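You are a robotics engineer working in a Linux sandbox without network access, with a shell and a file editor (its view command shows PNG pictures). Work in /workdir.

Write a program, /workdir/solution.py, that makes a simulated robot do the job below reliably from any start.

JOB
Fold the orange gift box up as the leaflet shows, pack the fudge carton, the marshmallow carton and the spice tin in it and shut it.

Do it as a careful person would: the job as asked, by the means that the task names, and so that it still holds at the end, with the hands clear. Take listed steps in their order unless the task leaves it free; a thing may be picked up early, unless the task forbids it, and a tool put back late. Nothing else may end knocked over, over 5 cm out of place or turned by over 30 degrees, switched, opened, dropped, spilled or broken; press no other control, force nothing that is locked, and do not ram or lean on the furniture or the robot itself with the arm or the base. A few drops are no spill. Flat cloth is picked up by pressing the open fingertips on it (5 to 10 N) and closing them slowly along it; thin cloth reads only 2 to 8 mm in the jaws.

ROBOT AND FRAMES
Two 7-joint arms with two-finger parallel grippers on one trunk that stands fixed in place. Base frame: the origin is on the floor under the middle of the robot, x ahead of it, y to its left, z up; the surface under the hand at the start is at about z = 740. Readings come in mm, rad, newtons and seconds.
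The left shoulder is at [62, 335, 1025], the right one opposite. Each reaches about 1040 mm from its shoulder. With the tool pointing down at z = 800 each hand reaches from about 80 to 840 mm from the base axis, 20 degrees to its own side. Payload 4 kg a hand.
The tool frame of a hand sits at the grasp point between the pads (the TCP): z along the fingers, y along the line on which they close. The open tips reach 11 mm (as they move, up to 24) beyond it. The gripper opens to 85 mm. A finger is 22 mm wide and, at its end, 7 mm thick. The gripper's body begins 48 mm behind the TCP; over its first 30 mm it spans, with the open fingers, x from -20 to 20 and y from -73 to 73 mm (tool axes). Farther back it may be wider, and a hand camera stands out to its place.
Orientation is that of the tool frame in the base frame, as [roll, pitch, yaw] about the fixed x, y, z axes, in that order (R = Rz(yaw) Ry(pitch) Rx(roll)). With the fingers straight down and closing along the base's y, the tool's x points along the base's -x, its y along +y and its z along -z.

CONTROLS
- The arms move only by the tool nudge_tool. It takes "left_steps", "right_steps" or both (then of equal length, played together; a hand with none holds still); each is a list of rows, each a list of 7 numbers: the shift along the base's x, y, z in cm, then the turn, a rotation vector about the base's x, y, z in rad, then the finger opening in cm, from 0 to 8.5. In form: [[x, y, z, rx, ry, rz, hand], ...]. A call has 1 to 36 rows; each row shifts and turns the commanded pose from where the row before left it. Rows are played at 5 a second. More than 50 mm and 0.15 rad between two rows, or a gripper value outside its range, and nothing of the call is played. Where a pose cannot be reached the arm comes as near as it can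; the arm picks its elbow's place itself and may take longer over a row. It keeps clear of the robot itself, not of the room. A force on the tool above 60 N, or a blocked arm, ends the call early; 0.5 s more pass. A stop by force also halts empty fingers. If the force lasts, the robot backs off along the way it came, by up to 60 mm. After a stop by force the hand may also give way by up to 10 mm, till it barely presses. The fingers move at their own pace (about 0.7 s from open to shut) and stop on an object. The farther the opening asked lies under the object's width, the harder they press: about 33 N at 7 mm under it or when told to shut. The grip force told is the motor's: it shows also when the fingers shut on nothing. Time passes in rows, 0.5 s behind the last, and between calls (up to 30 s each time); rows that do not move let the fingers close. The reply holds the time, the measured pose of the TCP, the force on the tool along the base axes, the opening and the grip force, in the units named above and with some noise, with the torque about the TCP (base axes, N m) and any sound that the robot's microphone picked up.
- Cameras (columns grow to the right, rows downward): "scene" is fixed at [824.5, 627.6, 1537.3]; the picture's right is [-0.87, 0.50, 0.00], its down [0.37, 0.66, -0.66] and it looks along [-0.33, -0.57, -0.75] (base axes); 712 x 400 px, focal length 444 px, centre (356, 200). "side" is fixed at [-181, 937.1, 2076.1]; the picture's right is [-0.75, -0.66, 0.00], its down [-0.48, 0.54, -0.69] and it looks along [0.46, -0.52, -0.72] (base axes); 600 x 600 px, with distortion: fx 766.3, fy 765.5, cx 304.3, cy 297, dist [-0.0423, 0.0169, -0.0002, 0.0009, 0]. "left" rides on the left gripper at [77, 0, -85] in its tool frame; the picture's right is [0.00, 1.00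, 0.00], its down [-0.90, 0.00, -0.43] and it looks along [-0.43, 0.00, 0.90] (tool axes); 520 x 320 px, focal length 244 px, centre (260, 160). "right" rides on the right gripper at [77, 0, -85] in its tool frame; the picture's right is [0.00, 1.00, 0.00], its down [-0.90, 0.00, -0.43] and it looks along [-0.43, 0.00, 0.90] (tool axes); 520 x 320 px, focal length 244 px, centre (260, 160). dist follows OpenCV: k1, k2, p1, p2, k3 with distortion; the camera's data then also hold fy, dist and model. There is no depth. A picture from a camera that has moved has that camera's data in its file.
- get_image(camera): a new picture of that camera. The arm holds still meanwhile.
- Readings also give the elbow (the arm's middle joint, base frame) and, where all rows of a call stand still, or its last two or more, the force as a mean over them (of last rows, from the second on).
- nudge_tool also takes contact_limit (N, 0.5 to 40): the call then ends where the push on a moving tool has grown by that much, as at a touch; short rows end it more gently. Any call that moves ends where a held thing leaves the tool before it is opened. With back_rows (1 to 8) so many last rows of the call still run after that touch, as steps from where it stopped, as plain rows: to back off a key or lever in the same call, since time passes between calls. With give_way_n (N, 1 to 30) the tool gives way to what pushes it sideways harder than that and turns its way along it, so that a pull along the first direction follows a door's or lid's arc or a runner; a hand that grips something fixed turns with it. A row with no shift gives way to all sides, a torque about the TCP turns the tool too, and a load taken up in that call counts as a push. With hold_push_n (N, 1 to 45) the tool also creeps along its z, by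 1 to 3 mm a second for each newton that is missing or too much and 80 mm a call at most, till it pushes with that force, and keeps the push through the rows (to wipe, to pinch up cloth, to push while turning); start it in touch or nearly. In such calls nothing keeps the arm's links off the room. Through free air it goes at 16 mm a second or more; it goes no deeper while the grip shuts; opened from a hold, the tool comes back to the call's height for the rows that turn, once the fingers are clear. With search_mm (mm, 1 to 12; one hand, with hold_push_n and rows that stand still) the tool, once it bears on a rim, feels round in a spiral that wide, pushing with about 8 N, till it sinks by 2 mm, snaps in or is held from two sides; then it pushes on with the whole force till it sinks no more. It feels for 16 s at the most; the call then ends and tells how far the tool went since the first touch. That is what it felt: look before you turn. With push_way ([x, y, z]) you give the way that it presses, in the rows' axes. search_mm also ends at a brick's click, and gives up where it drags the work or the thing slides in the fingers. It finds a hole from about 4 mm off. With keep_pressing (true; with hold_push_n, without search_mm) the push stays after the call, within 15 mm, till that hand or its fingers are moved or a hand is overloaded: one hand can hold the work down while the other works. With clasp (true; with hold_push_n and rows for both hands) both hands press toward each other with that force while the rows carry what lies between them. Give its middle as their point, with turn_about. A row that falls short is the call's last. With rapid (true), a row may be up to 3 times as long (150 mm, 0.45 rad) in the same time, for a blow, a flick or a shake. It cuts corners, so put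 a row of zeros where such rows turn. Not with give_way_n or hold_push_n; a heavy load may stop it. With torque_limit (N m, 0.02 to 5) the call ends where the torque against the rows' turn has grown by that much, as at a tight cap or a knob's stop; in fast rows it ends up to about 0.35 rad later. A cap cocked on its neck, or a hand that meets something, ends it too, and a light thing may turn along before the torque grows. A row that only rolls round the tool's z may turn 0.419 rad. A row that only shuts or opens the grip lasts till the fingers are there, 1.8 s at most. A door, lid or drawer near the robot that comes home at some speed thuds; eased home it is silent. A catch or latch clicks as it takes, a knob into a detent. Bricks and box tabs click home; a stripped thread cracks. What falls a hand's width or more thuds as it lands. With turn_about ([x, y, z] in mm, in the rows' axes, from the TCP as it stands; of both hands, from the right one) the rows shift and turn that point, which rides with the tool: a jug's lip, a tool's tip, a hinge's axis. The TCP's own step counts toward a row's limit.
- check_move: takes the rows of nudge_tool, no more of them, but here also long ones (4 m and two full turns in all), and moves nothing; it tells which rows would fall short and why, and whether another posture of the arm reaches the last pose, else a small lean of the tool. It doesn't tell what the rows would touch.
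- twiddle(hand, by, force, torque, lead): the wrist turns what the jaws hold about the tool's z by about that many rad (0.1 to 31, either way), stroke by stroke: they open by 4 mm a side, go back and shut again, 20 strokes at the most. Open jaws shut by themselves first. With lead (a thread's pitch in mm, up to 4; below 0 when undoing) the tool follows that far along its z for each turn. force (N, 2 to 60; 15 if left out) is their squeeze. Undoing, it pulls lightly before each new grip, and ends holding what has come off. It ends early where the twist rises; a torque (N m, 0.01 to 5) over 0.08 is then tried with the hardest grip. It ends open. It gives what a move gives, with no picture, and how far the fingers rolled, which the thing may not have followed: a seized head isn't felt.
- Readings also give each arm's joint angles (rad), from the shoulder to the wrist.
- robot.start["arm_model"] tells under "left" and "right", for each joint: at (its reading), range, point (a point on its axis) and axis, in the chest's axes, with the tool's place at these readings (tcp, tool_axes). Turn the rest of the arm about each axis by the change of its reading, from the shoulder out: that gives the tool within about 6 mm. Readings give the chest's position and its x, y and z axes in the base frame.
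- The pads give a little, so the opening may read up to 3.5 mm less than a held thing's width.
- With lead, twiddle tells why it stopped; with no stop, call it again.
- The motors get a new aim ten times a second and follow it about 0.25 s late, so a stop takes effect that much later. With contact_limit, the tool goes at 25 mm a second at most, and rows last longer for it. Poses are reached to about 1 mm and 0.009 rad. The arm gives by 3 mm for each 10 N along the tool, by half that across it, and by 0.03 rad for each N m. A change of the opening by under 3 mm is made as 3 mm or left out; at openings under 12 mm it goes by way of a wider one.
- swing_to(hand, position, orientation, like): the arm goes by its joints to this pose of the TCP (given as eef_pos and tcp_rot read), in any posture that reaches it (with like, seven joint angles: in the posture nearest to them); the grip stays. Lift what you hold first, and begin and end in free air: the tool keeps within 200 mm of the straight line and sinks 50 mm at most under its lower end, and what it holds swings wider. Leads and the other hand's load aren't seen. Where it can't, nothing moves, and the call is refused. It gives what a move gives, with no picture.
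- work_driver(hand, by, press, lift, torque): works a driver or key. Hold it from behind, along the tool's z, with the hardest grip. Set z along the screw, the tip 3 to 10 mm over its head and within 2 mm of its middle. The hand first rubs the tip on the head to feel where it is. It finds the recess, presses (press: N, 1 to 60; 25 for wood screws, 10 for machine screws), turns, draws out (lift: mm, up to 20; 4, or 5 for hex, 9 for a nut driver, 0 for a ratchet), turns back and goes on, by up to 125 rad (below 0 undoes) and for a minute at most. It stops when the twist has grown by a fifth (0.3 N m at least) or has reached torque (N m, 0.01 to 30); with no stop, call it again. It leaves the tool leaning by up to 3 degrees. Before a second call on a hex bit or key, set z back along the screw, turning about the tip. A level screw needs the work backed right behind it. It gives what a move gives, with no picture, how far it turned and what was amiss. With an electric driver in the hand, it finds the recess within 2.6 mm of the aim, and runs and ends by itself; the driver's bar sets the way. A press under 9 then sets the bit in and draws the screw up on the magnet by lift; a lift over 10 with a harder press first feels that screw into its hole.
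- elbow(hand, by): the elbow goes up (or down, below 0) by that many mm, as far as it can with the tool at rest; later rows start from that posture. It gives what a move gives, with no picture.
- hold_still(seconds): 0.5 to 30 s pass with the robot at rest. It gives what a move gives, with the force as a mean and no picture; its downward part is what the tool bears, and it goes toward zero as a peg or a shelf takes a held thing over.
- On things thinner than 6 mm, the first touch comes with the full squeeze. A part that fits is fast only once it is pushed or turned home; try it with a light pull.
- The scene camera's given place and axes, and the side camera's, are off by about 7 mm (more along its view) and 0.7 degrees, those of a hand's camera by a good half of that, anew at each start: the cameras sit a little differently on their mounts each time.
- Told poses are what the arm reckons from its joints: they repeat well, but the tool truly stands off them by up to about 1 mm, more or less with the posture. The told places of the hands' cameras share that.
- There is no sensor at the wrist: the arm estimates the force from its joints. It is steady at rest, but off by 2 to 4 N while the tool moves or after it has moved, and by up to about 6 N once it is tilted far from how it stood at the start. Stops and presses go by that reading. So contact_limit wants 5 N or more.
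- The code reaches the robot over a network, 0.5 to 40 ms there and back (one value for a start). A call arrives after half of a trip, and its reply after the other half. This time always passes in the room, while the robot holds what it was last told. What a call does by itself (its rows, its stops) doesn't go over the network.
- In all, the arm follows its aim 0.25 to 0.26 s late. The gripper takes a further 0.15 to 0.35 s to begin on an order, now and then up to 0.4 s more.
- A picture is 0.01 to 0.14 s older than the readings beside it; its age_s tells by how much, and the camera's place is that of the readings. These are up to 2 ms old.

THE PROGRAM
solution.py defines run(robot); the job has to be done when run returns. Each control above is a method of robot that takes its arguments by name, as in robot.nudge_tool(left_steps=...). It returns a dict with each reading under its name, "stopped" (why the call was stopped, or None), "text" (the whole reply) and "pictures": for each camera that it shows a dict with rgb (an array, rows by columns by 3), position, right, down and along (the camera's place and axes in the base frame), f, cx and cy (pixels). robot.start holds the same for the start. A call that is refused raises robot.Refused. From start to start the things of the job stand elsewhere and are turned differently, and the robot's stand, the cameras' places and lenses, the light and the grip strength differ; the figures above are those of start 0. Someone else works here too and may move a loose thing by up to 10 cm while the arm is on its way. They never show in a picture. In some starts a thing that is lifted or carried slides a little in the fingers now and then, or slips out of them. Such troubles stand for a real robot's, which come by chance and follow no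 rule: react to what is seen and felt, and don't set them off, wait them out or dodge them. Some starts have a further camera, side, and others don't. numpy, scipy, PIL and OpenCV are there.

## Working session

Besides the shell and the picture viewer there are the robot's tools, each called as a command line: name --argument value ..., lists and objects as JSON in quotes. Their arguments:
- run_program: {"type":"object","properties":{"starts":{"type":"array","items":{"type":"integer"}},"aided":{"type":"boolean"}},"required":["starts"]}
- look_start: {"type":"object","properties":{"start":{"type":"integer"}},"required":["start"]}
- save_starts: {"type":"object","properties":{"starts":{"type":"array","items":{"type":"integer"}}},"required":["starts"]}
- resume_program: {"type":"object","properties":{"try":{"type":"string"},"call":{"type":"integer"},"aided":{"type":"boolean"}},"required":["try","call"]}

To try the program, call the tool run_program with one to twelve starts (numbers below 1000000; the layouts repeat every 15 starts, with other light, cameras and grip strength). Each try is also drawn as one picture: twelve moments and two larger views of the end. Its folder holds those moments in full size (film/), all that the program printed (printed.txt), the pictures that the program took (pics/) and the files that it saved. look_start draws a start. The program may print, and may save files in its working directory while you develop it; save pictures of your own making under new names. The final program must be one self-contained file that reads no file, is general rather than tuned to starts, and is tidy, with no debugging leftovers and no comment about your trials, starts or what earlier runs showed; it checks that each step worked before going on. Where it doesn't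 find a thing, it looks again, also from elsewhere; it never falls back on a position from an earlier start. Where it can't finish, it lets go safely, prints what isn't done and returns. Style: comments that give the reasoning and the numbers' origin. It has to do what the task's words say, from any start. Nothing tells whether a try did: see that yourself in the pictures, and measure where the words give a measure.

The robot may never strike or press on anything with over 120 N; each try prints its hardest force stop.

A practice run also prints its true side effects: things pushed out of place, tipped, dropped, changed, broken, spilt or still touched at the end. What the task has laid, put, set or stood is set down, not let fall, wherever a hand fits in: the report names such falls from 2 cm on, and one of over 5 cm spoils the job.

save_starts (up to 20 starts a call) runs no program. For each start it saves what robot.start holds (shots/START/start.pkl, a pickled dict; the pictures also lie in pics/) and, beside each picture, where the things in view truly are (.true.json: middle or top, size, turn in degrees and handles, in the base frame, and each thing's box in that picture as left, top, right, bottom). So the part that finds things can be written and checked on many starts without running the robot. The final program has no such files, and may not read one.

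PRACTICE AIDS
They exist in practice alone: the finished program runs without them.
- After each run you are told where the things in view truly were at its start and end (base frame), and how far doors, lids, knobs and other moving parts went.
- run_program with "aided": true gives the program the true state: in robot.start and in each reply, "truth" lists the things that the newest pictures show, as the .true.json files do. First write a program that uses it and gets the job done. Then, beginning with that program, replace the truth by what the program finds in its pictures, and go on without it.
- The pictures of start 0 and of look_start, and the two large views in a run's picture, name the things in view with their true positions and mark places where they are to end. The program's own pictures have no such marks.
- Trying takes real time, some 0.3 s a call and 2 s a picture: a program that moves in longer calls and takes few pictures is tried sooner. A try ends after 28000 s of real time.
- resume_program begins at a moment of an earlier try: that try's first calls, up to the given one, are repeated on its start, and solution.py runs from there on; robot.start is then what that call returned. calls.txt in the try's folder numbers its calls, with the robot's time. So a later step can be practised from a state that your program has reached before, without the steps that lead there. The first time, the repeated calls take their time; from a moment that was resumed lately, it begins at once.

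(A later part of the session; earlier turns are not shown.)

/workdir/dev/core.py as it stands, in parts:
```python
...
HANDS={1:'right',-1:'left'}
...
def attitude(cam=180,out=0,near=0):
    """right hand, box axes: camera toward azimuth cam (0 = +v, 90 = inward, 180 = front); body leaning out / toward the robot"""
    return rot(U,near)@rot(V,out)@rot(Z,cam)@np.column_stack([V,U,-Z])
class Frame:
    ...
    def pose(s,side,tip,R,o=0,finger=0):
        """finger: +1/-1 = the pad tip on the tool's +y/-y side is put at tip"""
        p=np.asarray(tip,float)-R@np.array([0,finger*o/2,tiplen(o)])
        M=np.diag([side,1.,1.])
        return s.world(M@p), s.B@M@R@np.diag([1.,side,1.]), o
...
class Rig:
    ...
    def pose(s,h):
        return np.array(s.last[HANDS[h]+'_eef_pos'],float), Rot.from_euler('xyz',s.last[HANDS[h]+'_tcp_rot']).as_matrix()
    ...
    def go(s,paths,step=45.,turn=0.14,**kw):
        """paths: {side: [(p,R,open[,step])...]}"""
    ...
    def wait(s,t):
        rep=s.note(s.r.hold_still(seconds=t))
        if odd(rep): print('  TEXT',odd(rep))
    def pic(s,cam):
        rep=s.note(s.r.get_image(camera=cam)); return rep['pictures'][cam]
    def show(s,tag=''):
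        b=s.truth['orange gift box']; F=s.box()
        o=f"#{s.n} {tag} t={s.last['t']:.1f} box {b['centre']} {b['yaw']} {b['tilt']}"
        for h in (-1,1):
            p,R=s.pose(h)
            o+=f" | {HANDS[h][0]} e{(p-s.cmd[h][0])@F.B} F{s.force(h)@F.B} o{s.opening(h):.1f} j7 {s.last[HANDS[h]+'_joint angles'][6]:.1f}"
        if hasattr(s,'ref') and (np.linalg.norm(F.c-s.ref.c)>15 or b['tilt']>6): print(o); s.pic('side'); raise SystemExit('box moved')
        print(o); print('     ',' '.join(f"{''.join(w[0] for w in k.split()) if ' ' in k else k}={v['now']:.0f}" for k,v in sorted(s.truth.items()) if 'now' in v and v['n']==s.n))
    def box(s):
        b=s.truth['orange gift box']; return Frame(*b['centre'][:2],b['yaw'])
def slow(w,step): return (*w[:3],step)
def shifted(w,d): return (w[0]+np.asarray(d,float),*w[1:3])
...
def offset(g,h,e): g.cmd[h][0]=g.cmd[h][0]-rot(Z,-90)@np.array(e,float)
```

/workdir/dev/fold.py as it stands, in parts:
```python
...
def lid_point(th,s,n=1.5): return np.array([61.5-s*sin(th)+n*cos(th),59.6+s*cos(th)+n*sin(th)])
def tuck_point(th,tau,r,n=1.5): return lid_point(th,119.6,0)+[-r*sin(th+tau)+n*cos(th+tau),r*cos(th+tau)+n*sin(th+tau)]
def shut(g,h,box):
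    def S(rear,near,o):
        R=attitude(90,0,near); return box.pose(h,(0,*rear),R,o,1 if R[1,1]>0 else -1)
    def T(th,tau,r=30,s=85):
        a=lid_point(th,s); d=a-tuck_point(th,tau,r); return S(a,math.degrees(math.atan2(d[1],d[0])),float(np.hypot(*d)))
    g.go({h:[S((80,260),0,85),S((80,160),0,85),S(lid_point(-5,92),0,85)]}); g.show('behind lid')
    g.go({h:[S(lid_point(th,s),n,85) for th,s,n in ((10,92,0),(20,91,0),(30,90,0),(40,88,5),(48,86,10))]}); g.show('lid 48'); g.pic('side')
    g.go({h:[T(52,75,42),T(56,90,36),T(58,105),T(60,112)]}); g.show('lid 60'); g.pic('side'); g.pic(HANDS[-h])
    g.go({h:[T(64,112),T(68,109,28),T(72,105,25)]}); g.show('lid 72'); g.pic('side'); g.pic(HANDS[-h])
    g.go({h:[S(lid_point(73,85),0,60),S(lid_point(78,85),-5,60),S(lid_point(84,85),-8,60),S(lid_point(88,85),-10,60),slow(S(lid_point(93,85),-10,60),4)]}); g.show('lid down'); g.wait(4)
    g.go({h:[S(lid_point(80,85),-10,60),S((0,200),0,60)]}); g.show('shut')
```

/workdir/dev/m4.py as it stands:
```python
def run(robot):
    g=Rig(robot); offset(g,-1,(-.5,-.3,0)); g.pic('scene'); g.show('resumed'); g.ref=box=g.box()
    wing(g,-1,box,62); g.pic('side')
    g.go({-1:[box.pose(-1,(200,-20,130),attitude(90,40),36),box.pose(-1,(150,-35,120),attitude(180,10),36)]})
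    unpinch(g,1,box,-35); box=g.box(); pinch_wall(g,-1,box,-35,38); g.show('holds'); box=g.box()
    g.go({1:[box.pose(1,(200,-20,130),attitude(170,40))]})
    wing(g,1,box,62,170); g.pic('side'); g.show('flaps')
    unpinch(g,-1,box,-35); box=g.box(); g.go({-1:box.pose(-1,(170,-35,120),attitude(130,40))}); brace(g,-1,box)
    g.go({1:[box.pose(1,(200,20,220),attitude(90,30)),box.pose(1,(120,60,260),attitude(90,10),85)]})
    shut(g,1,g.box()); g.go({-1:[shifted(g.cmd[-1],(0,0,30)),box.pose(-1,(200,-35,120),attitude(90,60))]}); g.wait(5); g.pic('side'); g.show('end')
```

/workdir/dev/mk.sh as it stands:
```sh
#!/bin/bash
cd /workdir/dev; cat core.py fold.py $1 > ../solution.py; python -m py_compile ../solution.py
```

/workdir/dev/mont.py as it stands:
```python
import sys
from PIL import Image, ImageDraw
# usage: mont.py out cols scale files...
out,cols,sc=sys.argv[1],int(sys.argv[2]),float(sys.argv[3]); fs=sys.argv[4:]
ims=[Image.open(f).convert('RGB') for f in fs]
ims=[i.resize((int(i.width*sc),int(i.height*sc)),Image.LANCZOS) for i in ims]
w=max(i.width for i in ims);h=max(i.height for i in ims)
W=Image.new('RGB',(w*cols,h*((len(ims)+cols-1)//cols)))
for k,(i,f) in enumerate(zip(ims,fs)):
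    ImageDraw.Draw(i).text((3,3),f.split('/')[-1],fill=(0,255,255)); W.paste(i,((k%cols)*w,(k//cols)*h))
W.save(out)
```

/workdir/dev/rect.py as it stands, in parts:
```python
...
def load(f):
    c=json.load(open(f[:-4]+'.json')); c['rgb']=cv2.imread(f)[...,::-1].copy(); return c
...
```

View /workdir/tmp_a.png

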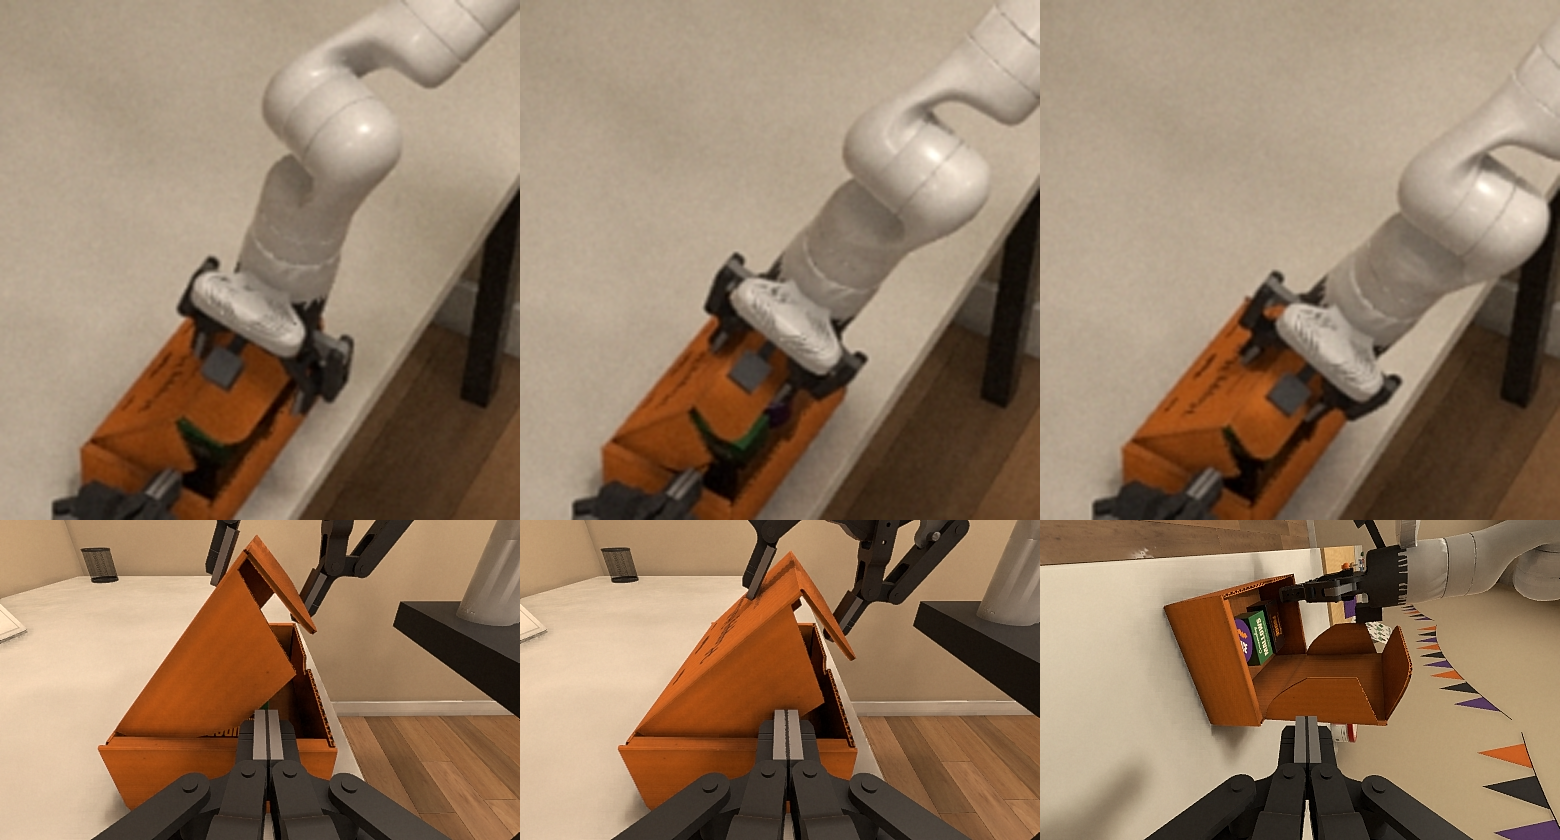

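```bash
cd /workdir; python3 - <<'E'
s=open('dev/fold.py').read()
i=s.index('def shut(g,h,box):')
s=s[:i]+'''def shut(g,h,box,first=True):
    def S(rear,near,o):
        R=attitude(90,0,near); return box.pose(h,(0,*rear),R,o,1 if R[1,1]>0 else -1)
    def T(th,tau,r=32,s=93):
        a=lid_point(th,s); d=a-tuck_point(th,tau,r); return S(a,math.degrees(math.atan2(d[1],d[0])),float(np.hypot(*d)))
    if first: g.go({h:[S((80,260),0,85),S((80,160),0,85),S(lid_point(-5,92),0,85)]}); g.show('behind lid')
    g.go({h:[S(lid_point(th,s),n,85) for th,s,n in ((10,93,-4),(20,93,-10),(30,93,-16),(38,93,-22),(45,93,-25))]}); g.show('lid 45')
    g.go({h:[S(lid_point(45,93),-25,52),S(lid_point(45,93),-25,52)]}); g.show('over tuck'); g.pic(HANDS[-h])
    g.go({h:[T(46,66),T(48,80),T(50,92),T(53,104),T(56,114),T(58,118)]}); g.show('lid 58'); g.pic(HANDS[-h])
    g.go({h:[T(62,118),T(66,116),T(70,113,30),T(74,110,28)]}); g.show('lid 72'); g.pic(HANDS[-h])
    g.go({h:[S(lid_point(75,93),12,60),S(lid_point(79,93),0,60),S(lid_point(84,93),-8,60),S(lid_point(88,93),-10,60),slow(S(lid_point(93,93),-10,60),4)]}); g.show('lid down'); g.wait(4)
    g.go({h:[S(lid_point(80,93),-10,60),S((0,200),0,60)]}); g.show('shut'); g.pic(HANDS[-h])
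'''
open('dev/fold.py','w').write(s)
open('dev/m5.py','w').write('''def run(robot):
    g=Rig(robot); offset(g,-1,(.5,-.4,9.2)); g.pic('scene'); g.show('resumed'); g.ref=box=g.box()
    shut(g,1,g.box(),False); g.go({-1:[shifted(g.cmd[-1],(0,0,30)),box.pose(-1,(200,-35,120),attitude(90,60))]}); g.wait(5); g.pic('side'); g.show('end'); g.wait(20); g.pic('side'); g.show('end')
''')
E
dev/mk.sh m5.py
```

```text
(no output)
```

resume_program --try "runs/035_start4" --call 195 --aided true

```text
start 4: the program ran to its end; ended at 447 s after 18 calls; force stops 0; side effects: none; picture: runs/036_start4/film.png
truly, at the start (base frame, mm): orange gift box middle [591.0, -22.0, 741.0], turned -95.0 degrees; fudge carton middle [772.0, 188.0, 755.0], turned 84.0 degrees; orange gift box inside top [595.0, -22.0, 743.0], turned -95.0 degrees; marshmallow carton middle [680.0, 263.0, 756.0], turned -137.0 degrees; spice tin middle [566.0, -516.0, 756.0], turned 52.0 degrees; orange gift box right inner wall middle [576.0, -213.0, 741.0], turned to 0.0 degrees (shut 90.0, open 0.0); orange gift box right front ear middle [492.0, -136.0, 741.0], turned to -0.0 degrees (shut 90.0, open 0.0); orange gift box right wall top middle [578.0, -181.0, 741.0], turned to 0.0 degrees (shut 90.0, open 0.0); orange gift box right outer wall middle [581.0, -149.0, 741.0], turned to 0.0 degrees (shut 90.0, open 0.0); orange gift box right back ear middle [670.0, -151.0, 741.0], turned to 0.0 degrees (shut 90.0, open 0.0); orange gift box left front ear middle [512.0, 107.0, 741.0], turned to -0.0 degrees (shut 90.0, open 0.0); orange gift box front wall middle [501.0, -14.0, 741.0], turned to 0.0 degrees (shut 90.0, open 0.0); orange gift box left inner wall middle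 [607.0, 169.0, 741.0], turned to 0.0 degrees (shut 90.0, open 0.0); orange gift box left wall top middle [604.0, 138.0, 741.0], turned to 0.0 degrees (shut 90.0, open 0.0); orange gift box left outer wall middle [602.0, 105.0, 741.0], turned to 0.0 degrees (shut 90.0, open 0.0); orange gift box back wall middle [682.0, -29.0, 741.0], turned to -0.0 degrees (shut 90.0, open 0.0)
truly, at the end (base frame, mm): orange gift box left wall top middle [542.0, 54.0, 799.0], turned to 92.2 degrees (shut 90.0, open 0.0); orange gift box lid middle [537.0, -41.0, 797.0], turned to 91.0 degrees (shut 90.0, open 0.0); orange gift box left outer wall middle [542.0, 57.0, 771.0], turned to 89.5 degrees (shut 90.0, open 0.0); orange gift box left inner wall middle [541.0, 50.0, 771.0], turned to 87.1 degrees (shut 90.0, open 0.0); orange gift box left lid wing middle [541.0, 46.0, 776.0], turned to 88.9 degrees (shut 90.0, open 0.0); orange gift box right wall top middle [531.0, -137.0, 800.0], turned to 89.8 degrees (shut 90.0, open 0.0); orange gift box front wall middle [475.0, -38.0, 770.0], turned to 89.2 degrees (shut 90.0, open 0.0); orange gift box tuck flap middle [478.0, -38.0, 769.0], turned to 88.6 degrees (shut 90.0, open 0.0); orange gift box back wall middle [597.0, -45.0, 771.0], turned to 91.2 degrees (shut 90.0, open 0.0); orange gift box right inner wall middle [531.0, -133.0, 771.0], turned to 89.5 degrees (shut 90.0, open 0.0); orange gift box right outer wall middle [531.0, -140.0, 771.0], turned to 89.5 degrees (shut 90.0, open 0.0)
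truly, parts that move: orange gift box right inner wall turns from 90 (shut) to 0 (open) degrees: 0 at the start, 0 to 89.5 on the way, 89.5 at the end; orange gift box right front ear turns from 90 (shut) to 0 (open) degrees: -0 at the start, -0 to 89.6 on the way, 89.5 at the end; orange gift box right wall top turns from 90 (shut) to 0 (open) degrees: 0 at the start, 0 to 91.4 on the way, 89.8 at the end; orange gift box right outer wall turns from 90 (shut) to 0 (open) degrees: 0 at the start, 0 to 90 on the way, 89.5 at the end; orange gift box right back ear turns from 90 (shut) to 0 (open) degrees: 0 at the start, 0 to 0 on the way, 0 at the end; orange gift box left front ear turns from 90 (shut) to 0 (open) degrees: -0 at the start, -0 to -0 on the way, -0 at the end; orange gift box front wall turns from 90 (shut) to 0 (open) degrees: 0 at the start, 0 to 89.6 on the way, 89.2 at the end; orange gift box left inner wall turns from 90 (shut) to 0 (open) degrees: 0 at the start, 0 to 87.2 on the way, 87.1 at the end
#1 resumed t=401.0 box [541.0, -40.0, 741.0] -91.0 0 | l e[ 0.5 -0.4  9.2] F[-1.9  1.9 18.1] o0.0 j7 1.9 | r e[0. 0. 0.] F[-0.4  0.8 -0.3] o85.2 j7 0.7
      bw=89 fw=90 liw=87 llw=87 low=90 lwt=92 lid=-1 riw=89 rlw=85 rwt=90 tf=67
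#2 lid 45 t=402.6 box [540.0, -40.0, 741.0] -91.0 0 | l e[ 0.7 -0.5  9.2] F[-1.5  1.8 18.3] o0.0 j7 1.9 | r e[-0.3  0.7  2.9] F[-0.3  2.5  1.8] o85.5 j7 0.8
      bw=91 fw=90 liw=87 llw=88 low=90 lwt=92 lid=40 rfe=90 rlw=87 rwt=90 tf=67
#3 over tuck t=404.0 box [536.0, -41.0, 741.0] -93.0 0 | l e[ 1.2 -0.8  9.3] F[-1.4  1.1 16.9] o0.0 j7 1.9 | r e[0.5 1.1 0.5] F[ 0.1  3.7 -0.7] o52.8 j7 0.8
      bw=91 fw=90 liw=87 llw=87 low=90 lwt=92 lid=40 riw=90 rlw=87 rwt=90 tf=66
  TEXT ['stopped in row 12 (right hand): the held thing left the tool; the commanded pose is now the measured one']
#6 lid 58 t=408.4 box [536.0, -41.0, 741.0] -93.0 0 | l e[ 0.6 -0.7  9. ] F[-0.5 -0.4 19.1] o0.0 j7 1.9 | r e[-0.5 -0.3  1.3] F[-1.7 -1.4  4.2] o34.0 j7 -0.5
      fw=90 liw=87 llw=88 low=90 lwt=92 lid=54 rfe=90 riw=90 rlw=88 rwt=90 tf=123
#8 lid 72 t=409.8 box [536.0, -41.0, 741.0] -93.0 0 | l e[ 0.6 -0.7  9. ] F[-0.4 -0.6 19.2] o0.0 j7 1.9 | r e[-0.8 -0.5  1.4] F[-3.4 -1.   3.1] o34.5 j7 -1.0
      fw=90 liw=87 llw=88 low=90 lwt=92 lid=70 rfe=90 riw=90 rlw=88 rwt=90 tf=118
#10 lid down t=413.2 box [536.0, -41.0, 741.0] -93.0 0 | l e[ 0.6 -0.6  9. ] F[-0.5 -0.7 18.8] o0.0 j7 1.9 | r e[-0.6  1.1  1.7] F[-0.5  0.8  2.5] o60.0 j7 0.6
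      fw=89 liw=87 llw=89 low=90 lwt=92 lid=91 rfe=90 riw=90 rlw=89 rwt=90 tf=89
#12 shut t=419.7 box [536.0, -41.0, 741.0] -93.0 0 | l e[ 0.6 -0.6  9. ] F[-0.6 -0.9 19.2] o0.0 j7 1.9 | r e[ 0.7  1.5 -0.4] F[-1.1  1.  -0.1] o59.5 j7 0.6
      bw=91 fw=89 liw=87 llw=89 low=90 lwt=92 lid=91 riw=90 rlw=89 rwt=90 tf=89
#16 end t=426.7 box [536.0, -41.0, 741.0] -93.0 0 | l e[-0.4  0.6 -0.5] F[-1.6  0.3  1.7] o0.0 j7 1.6 | r e[ 1.1  1.7 -0.7] F[-1.3  0.9  0.1] o59.5 j7 0.6
      bw=91 fw=89 liw=87 llw=89 low=90 lwt=92 lid=91 rfe=90 riw=90 rwt=90 tf=89
#18 end t=447.2 box [536.0, -41.0, 741.0] -93.0 0 | l e[-0.3  0.6 -0.4] F[-1.5  0.3  1.7] o0.0 j7 1.6 | r e[ 1.1  1.7 -0.7] F[-1.3  0.9  0. ] o59.5 j7 0.6
      bw=91 fw=89 liw=87 llw=89 low=90 lwt=92 lid=91 rfe=90 riw=90 rwt=90 tf=89
```

View /workdir/runs/036_start4/film.png

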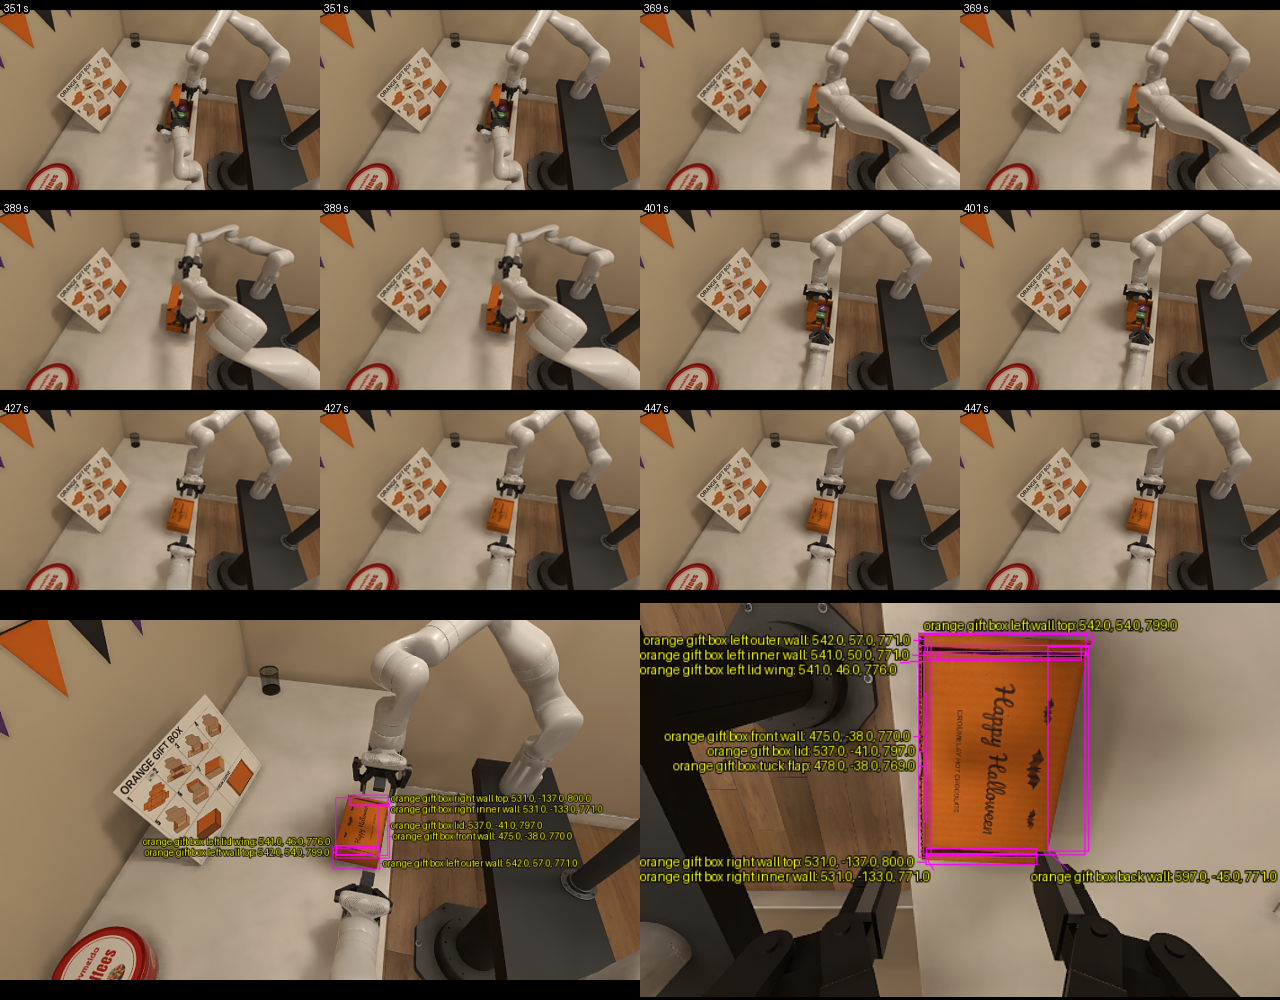

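```bash
cd /workdir; python3 dev/mont.py tmp_a.png 2 1.3 $(ls runs/036_start4/pics/*left.png | tail -4); cat dev/m1.py dev/m3.py; for r in 027 029 033; do sed -n '/^def run/,$p' runs/${r}_start4/solution.py; done; sed -n '/^def run/,$p' runs/034_start4/solution.py
```

```text
def run(robot):
    g=Rig(robot); XE=437.
    g.pic('side'); g.show('start'); box=g.box()
    for h in HANDS: swing(g,h,Frame(500,0,-90).pose(h,(200,0,220),attitude(0)))
    pins(g,box,[Frame(XE+90,-30,-90)]); g.show('off')
    front_wall(g,g.box())
    box=g.box(); goal=Frame(XE+22,-30,-90)
    g.go({-1:[shifted(g.cmd[-1],(0,0,25)),box.pose(-1,(0,10,60),attitude(180),85)],1:box.pose(1,(190,0,130),attitude(-45),0)})
    pull(g,-1,box,goal)
    back_wall(g,g.box(),-22)
    ear_pinch(g,1,g.box(),61.5,55,135,78)
def run(robot):
    g=Rig(robot); XE=437.; offset(g,-1,(0,.6,10.1)); g.show('resumed'); g.ref=box=g.box()
    on_ears(g,-1,box); upright(g,1,box)
    press_ears(g,-1,box); box=g.box()
    roll(g,1,box); del g.ref
    leave_ears(g,-1,box); g.show('left ears'); squeeze(g,1); g.ref=goal=Frame(XE+100,-30,-90)
    carry(g,1,g.box(),goal); g.show('carried')
    press_fold(g,-1,g.box()); g.grip(1,0); g.pic('left'); g.show('first done'); box=g.box()
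    reach_outer(g,-1,box); upright(g,-1,box); roll(g,-1,box); del g.ref
    unpinch(g,1,box,12); g.show('unpinched'); squeeze(g,-1)
    press_fold(g,1,g.box()); g.pic('right'); g.show('second done')
def run(robot):
    g=Rig(robot); XE=437.; g.show('resumed'); box=g.box()
    g.go({1:[box.pose(1,(220,60,130),attitude(c,30)) for c in (-45,45,110)]+[box.pose(1,(220,0,110),attitude(175,35))]})
    hold_floor(g,-1,box,0); g.show('held')
    ears(g,1,g.box(),(72,76))
    leave_floor(g,-1,box); box=g.box()
    g.go({1:box.pose(1,(190,0,110),attitude(175,25))})
    hold_floor(g,1,box,35); g.show('held')
    ears(g,-1,g.box(),(72,76))
    side_wall(g,-1,g.box(),True); box=g.box()
    g.go({-1:wall_grip(box,-1,18,9,0),1:box.pose(1,(200,-30,120),attitude(180,55))}); g.pic('right'); g.show('ready')
    side_wall(g,1,g.box(),False); g.pic('side'); g.show('done')
def run(robot):
    g=Rig(robot); XE=437.; offset(g,1,(-.9,.6,10)); g.show('resumed'); box=g.box()
    outer_wall(g,-1,box,XE-box.c[0]); leave_outer(g,-1,box)
    leave_floor(g,1,box); box=g.box()
    g.go({-1:box.pose(-1,(120,0,150),attitude(175,20)),1:box.pose(1,(220,-20,110),attitude(180,45))})
    hold_floor(g,-1,box,30); g.show('held'); box=g.box()
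    outer_wall(g,1,box,XE-box.c[0]); box=g.box()
    press_ears(g,-1,box); box=g.box()
    roll(g,1,box)
    leave_ears(g,-1,box); g.show('left ears'); goal=Frame(XE+100,-30,-90)
    carry(g,1,g.box(),goal); g.show('carried'); g.grip(1,11); g.show('loose')
    press_fold(g,-1,g.box()); g.grip(1,0); g.pic('left'); g.show('first done'); box=g.box()
    reach_outer(g,-1,box); roll(g,-1,box); g.grip(-1,11)
    unpinch(g,1,box,18); g.show('unpinched')
    press_fold(g,1,g.box()); g.pic('right'); g.show('second done')
def run(robot):
    g=Rig(robot); g.pic('scene'); g.show('resumed'); g.ref=box=g.box()
    g.go({1:[box.pose(1,(150,0,150),attitude(180,30)),home(box,1)]})
    unpinch(g,-1,box,12); g.go({-1:home(box,-1)}); g.pic('scene')
    pick(g,-1,(772,188),174,70,20); park(g,-1,(772,188),(560,400)); g.go({-1:home(box,-1)}); g.pic('scene'); g.pic('side')
    for name,h,w,u0,u1,v,cam in (('fudge carton',-1,42,-36,-36,2,180),('marshmallow carton',-1,42,22,0,2,180),('spice tin',1,49,55,50,-10,90)):
        t=g.truth[name]; print(t)
        pick(g,h,t['centre'][:2],t['yaw'] if w==42 else 90,w); put(g,h,g.box(),u0,u1,v,cam,w); g.go({h:home(box,h)}); g.pic('scene')
        print([(k,g.box().local(g.truth[k]['centre']),g.truth[k]['yaw']) for k in ('fudge carton','marshmallow carton','spice tin')])
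    box=g.box()
    pinch_wall(g,1,box,-35,38); g.show('holds')
    tuck(g,-1,box,62); wing(g,-1,box,62); g.pic('side')
def run(robot):
    g=Rig(robot); g.pic('scene'); g.show('resumed'); g.ref=box=g.box()
    tuck(g,-1,box,63); wing(g,-1,box,62); g.pic('side')
    g.go({-1:[box.pose(-1,(200,-20,130),attitude(90,40),36),box.pose(-1,(150,-35,120),attitude(180,10),36)]})
    unpinch(g,1,box,-35); box=g.box(); pinch_wall(g,-1,box,-35,38); g.show('holds'); box=g.box()
    g.go({1:[box.pose(1,(200,-20,130),attitude(170,40))]})
    wing(g,1,box,62,170); g.pic('side'); g.show('flaps')
    unpinch(g,-1,box,-35); box=g.box(); g.go({-1:box.pose(-1,(170,-35,120),attitude(180,30))}); brace(g,-1,box)
    g.go({1:[box.pose(1,(200,20,220),attitude(90,30)),box.pose(1,(120,60,260),attitude(0,10),85)]})
    shut(g,1,g.box()); g.go({-1:[shifted(g.cmd[-1],(0,0,30)),box.pose(-1,(200,-35,120),attitude(180,40))]}); g.wait(5); g.pic('side'); g.show('end')
```

View /workdir/tmp_a.png

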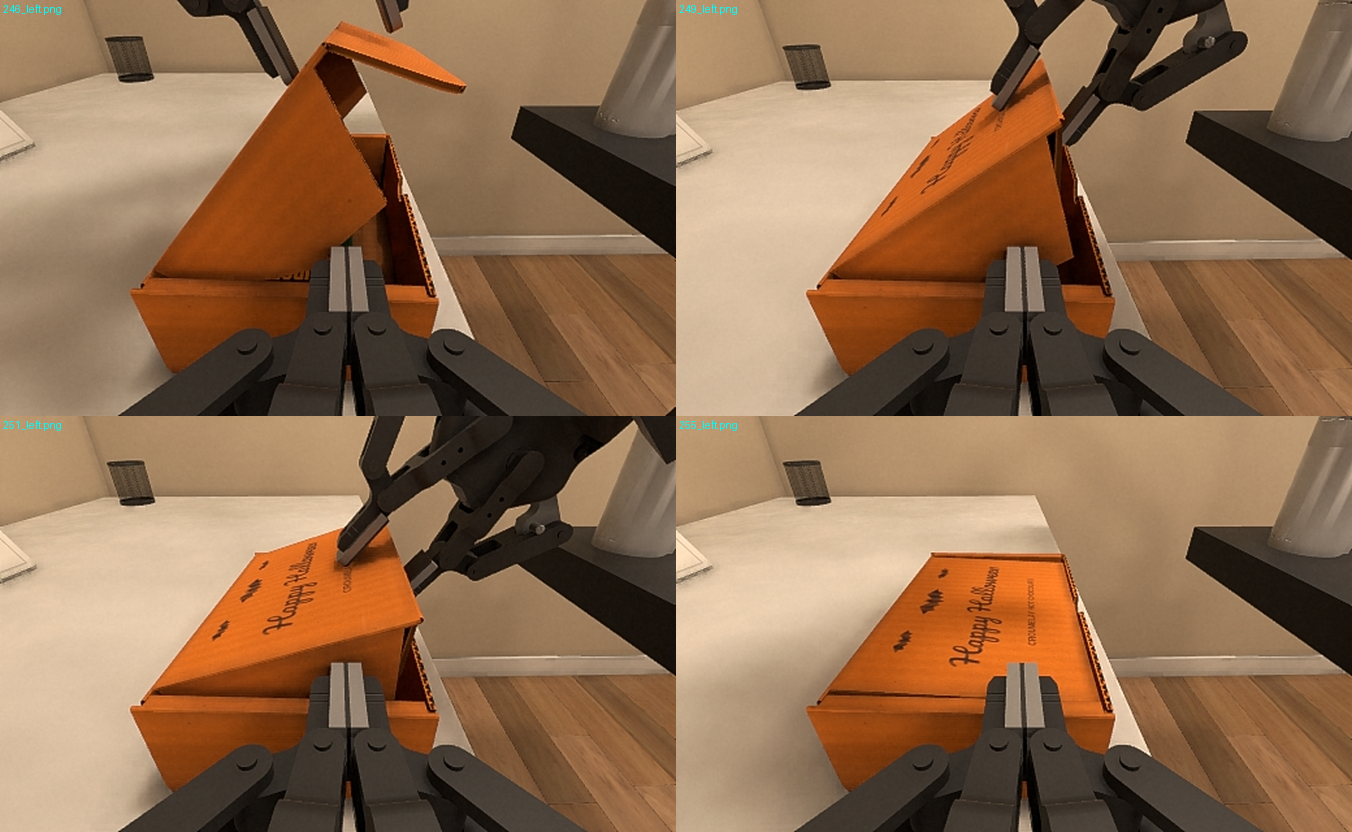

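```bash
cd /workdir; ls runs/036_start4 runs/036_start4/pics | head -40; ls runs/*/pics/*.png | wc -l; ls runs/*/pics/*true* 2>/dev/null | wc -l; cat runs/036_start4/pics/246_left.json; ls shots shots/3 shots/3/pics; python3 - <<'E'
import pickle,numpy as np
for s in range(15):
    d=pickle.load(open(f'shots/{s}/start.pkl','rb'))
    print(s,{k:(v['rgb'].shape[:2],round(v['f'],1),v['cx'],v['cy'],v.get('dist') is not None) for k,v in d['pictures'].items()}, d['chest position'], np.round(d['left_eef_pos']), np.round(d['right_eef_pos']))
print(d.keys(), d['pictures']['left'].keys())
E
```

```text
runs/036_start4:
calls.txt
film
film.png
pics
printed.txt
solution.py

runs/036_start4/pics:
243_scene.json
243_scene.png
246_left.json
246_left.png
249_left.json
249_left.png
251_left.json
251_left.png
255_left.json
255_left.png
259_side.json
259_side.png
261_side.json
261_side.png
248
0
{"position": [518.1, 150.8, 901.1], "right": [-0.9999, 0.0166, -0.0015], "down": [0.0102, 0.537, -0.8435], "along": [-0.0132, -0.8434, -0.5372], "f": 244.4, "cx": 260.0, "cy": 160.0, "age_s": 0.023}shots:
0
1
10
11
12
13
14
2
3
4
5
6
7
8
9

shots/3:
pics
start.pkl

shots/3/pics:
000_left.json
000_left.png
000_left.true.json
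000_right.json
000_right.png
000_right.true.json
000_scene.json
000_scene.png
000_scene.true.json
000_side.json
000_side.png
000_side.true.json
0 {'scene': ((400, 712), 443.7, 356.0, 200.0, False), 'right': ((320, 520), 244.4, 260.0, 160.0, False), 'left': ((320, 520), 244.4, 260.0, 160.0, False), 'side': ((600, 600), 766.3, 304.3, 297.0, True)} [-0.2, 0.1, 1024.8] [517. 354. 989.] [ 440. -133. 1053.]
1 {'scene': ((400, 712), 398.8, 356.0, 200.0, False), 'right': ((320, 520), 244.4, 260.0, 160.0, False), 'left': ((320, 520), 244.4, 260.0, 160.0, False), 'side': ((600, 600), 531.4, 304.3, 297.0, True)} [-0.0, 0.2, 1024.9] [ 479.  258. 1057.] [ 510. -187.  995.]
2 {'scene': ((400, 712), 549.5, 356.0, 200.0, False), 'right': ((320, 520), 244.4, 260.0, 160.0, False), 'left': ((320, 520), 244.4, 260.0, 160.0, False), 'side': ((600, 600), 560.5, 304.3, 297.0, True)} [0.0, -0.2, 1024.7] [ 430.  333. 1081.] [ 531. -117.  979.]
3 {'scene': ((400, 712), 535.8, 356.0, 200.0, False), 'right': ((320, 520), 244.4, 260.0, 160.0, False), 'left': ((320, 520), 244.4, 260.0, 160.0, False), 'side': ((600, 600), 766.3, 304.3, 297.0, True)} [0.1, 0.0, 1024.7] [ 493.  388. 1064.] [ 374.  -45. 1048.]
4 {'scene': ((400, 712), 374.5, 356.0, 200.0, False), 'right': ((320, 520), 244.4, 260.0, 160.0, False), 'left': ((320, 520), 244.4, 260.0, 160.0, False), 'side': ((600, 600), 766.3, 304.3, 297.0, True)} [-0.1, -0.1, 1024.7] [ 416.  196. 1078.] [ 494. -226. 1041.]
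5 {'scene': ((400, 712), 549.5, 356.0, 200.0, False), 'right': ((320, 520), 244.4, 260.0, 160.0, False), 'left': ((320, 520), 244.4, 260.0, 160.0, False), 'side': ((600, 600), 571.8, 304.3, 297.0, True)} [0.2, -0.2, 1024.8] [554. 294. 984.] [ 500. -214. 1038.]
6 {'scene': ((400, 712), 549.5, 356.0, 200.0, False), 'right': ((320, 520), 244.4, 260.0, 160.0, False), 'left': ((320, 520), 244.4, 260.0, 160.0, False), 'side': ((600, 600), 533.4, 304.3, 297.0, True)} [-0.0, -0.0, 1024.8] [ 415.  198. 1072.] [ 445. -115. 1065.]
7 {'scene': ((400, 712), 426.0, 356.0, 200.0, False), 'right': ((320, 520), 244.4, 260.0, 160.0, False), 'left': ((320, 520), 244.4, 260.0, 160.0, False), 'side': ((600, 600), 758.4, 304.3, 297.0, True)} [0.2, 0.2, 1024.9] [ 528.  126. 1014.] [ 473. -268. 1002.]
8 {'scene': ((400, 712), 464.3, 356.0, 200.0, False), 'right': ((320, 520), 244.4, 260.0, 160.0, False), 'left': ((320, 520), 244.4, 260.0, 160.0, False), 'side': ((600, 600), 766.3, 304.3, 297.0, True)} [-0.2, 0.0, 1024.8] [ 479.  256. 1054.] [ 510. -186. 1019.]
9 {'scene': ((400, 712), 504.6, 356.0, 200.0, False), 'right': ((320, 520), 244.4, 260.0, 160.0, False), 'left': ((320, 520), 244.4, 260.0, 160.0, False), 'side': ((600, 600), 487.5, 304.3, 297.0, True)} [-0.0, 0.1, 1025.0] [ 462.  286. 1070.] [ 515. -172. 1019.]
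10 {'scene': ((400, 712), 399.9, 356.0, 200.0, False), 'right': ((320, 520), 244.4, 260.0, 160.0, False), 'left': ((320, 520), 244.4, 260.0, 160.0, False), 'side': ((600, 600), 618.5, 304.3, 297.0, True)} [-0.1, 0.2, 1025.0] [508. 193. 991.] [ 507. -195.  994.]
11 {'scene': ((400, 712), 549.5, 356.0, 200.0, False), 'right': ((320, 520), 244.4, 260.0, 160.0, False), 'left': ((320, 520), 244.4, 260.0, 160.0, False), 'side': ((600, 600), 514.0, 304.3, 297.0, True)} [0.0, -0.1, 1024.8] [ 486.  477. 1054.] [ 376.    8. 1016.]
12 {'scene': ((400, 712), 422.2, 356.0, 200.0, False), 'right': ((320, 520), 244.4, 260.0, 160.0, False), 'left': ((320, 520), 244.4, 260.0, 160.0, False), 'side': ((600, 600), 740.0, 304.3, 297.0, True)} [-0.2, -0.1, 1024.7] [ 494.  227. 1053.] [ 502. -205. 1008.]
13 {'scene': ((400, 712), 415.6, 356.0, 200.0, False), 'right': ((320, 520), 244.4, 260.0, 160.0, False), 'left': ((320, 520), 244.4, 260.0, 160.0, False), 'side': ((600, 600), 571.7, 304.3, 297.0, True)} [-0.1, 0.1, 1024.8] [516. 358. 982.] [ 458.  -39. 1000.]
14 {'scene': ((400, 712), 377.2, 356.0, 200.0, False), 'right': ((320, 520), 244.4, 260.0, 160.0, False), 'left': ((320, 520), 244.4, 260.0, 160.0, False), 'side': ((600, 600), 512.6, 304.3, 297.0, True)} [-0.0, -0.1, 1024.8] [ 449.  306. 1073.] [ 516. -173. 1001.]
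dict_keys(['stopped', 'text', 't', 'left_eef_pos', 'left_tcp_rot', 'left_force', 'left_moment', 'left_opening', 'left_grasp_force', 'left_joint angles', 'left_elbow', 'right_eef_pos', 'right_tcp_rot', 'right_force', 'right_moment', 'right_opening', 'right_grasp_force', 'right_joint angles', 'right_elbow', 'chest position', 'chest axes', 'pictures', 'arm_model']) dict_keys(['position', 'right', 'down', 'along', 'f', 'cx', 'cy', 'age_s', 'rgb'])
```

```bash
cd /workdir; cat dev/layouts.py; cat dev/rect.py; python3 dev/mont.py tmp_a.png 4 0.6 $(for s in 0 1 2 3 4 5 6 7 8 9 10 11 12 13 14; do ls shots/$s/pics/*scene.png; done)
```

```text
import json,glob,numpy as np
XE=[335,395,345,410,437,385,490,280,505,355,290,295,420,320,335]
def layout(s):
    T={}
    for f in glob.glob(f'/workdir/shots/{s}/pics/*.true.json'):
        d=json.load(open(f))
        for x in (d['things'] if isinstance(d,dict) else d): T[x['name']]=x
    return T
if __name__=='__main__':
    for s in range(15):
        T=layout(s); b=T['orange gift box']; c=np.array(b['centre'][:2]); a=np.radians(b['yaw']); u=np.array([np.cos(a),np.sin(a)]); v=np.array([-u[1],u[0]])
        P=sorted([c+127*v+k*121*u for k in (1,-1)],key=lambda p:p[1])
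        print(s,'xe',XE[s],c,'rel',(b['yaw']+90+180)%360-180,'pins',[p.round().tolist() for p in P],'reach',round(np.linalg.norm(P[0]-[62,-335])),round(np.linalg.norm(P[1]-[62,335])),[(k[0],T[k]['centre'][:2]) for k in ('fudge carton','marshmallow carton','spice tin') if k in T], [k for k in T if 'gift' not in k and 'carton' not in k and 'spice' not in k])
import numpy as np, cv2, pickle, json
def project(cam,P):
    d=np.asarray(P,float)-np.asarray(cam['position'])
    z=d@np.asarray(cam['along']); x=d@np.asarray(cam['right'])/z; y=d@np.asarray(cam['down'])/z
    if 'dist' in cam:
        k1,k2,p1,p2,k3=cam['dist']; r=x*x+y*y; k=1+r*(k1+r*(k2+r*k3))
        x,y=x*k+2*p1*x*y+p2*(r+2*x*x), y*k+p1*(r+2*y*y)+2*p2*x*y
    return np.stack([cam['cx']+cam['f']*x,cam['cy']+cam.get('fy',cam['f'])*y],-1),z
def rectify(cam,P):
    uv,z=project(cam,P); uv[z<1]=-1e4
    return cv2.remap(cam['rgb'],uv[...,0].astype(np.float32)-.5,uv[...,1].astype(np.float32)-.5,cv2.INTER_CUBIC)
def load(f):
    c=json.load(open(f[:-4]+'.json')); c['rgb']=cv2.imread(f)[...,::-1].copy(); return c
if __name__=='__main__':
    ims=[]
    for s in range(15):
        c=load(f'shots/{s}/pics/000_side.png')
        X,Y=np.meshgrid(np.arange(1250,250,-3.),np.arange(800,-800,-3.),indexing='ij')
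        im=rectify(c,np.stack([X,Y,740+0*X],-1))
        for x in range(300,1300,100): cv2.line(im,(0,int((1250-x)/3)),(im.shape[1] if x==500 else 15,int((1250-x)/3)),(0,255,255),1)
        cv2.line(im,(267,0),(267,400),(0,255,255),1)
        cv2.putText(im,str(s),(20,30),0,1,(0,255,0),2); ims.append(im)
    W=np.vstack([np.hstack(ims[i:i+3]) for i in range(0,15,3)])
    cv2.imwrite('/tmp/a.png',W[...,::-1])
```

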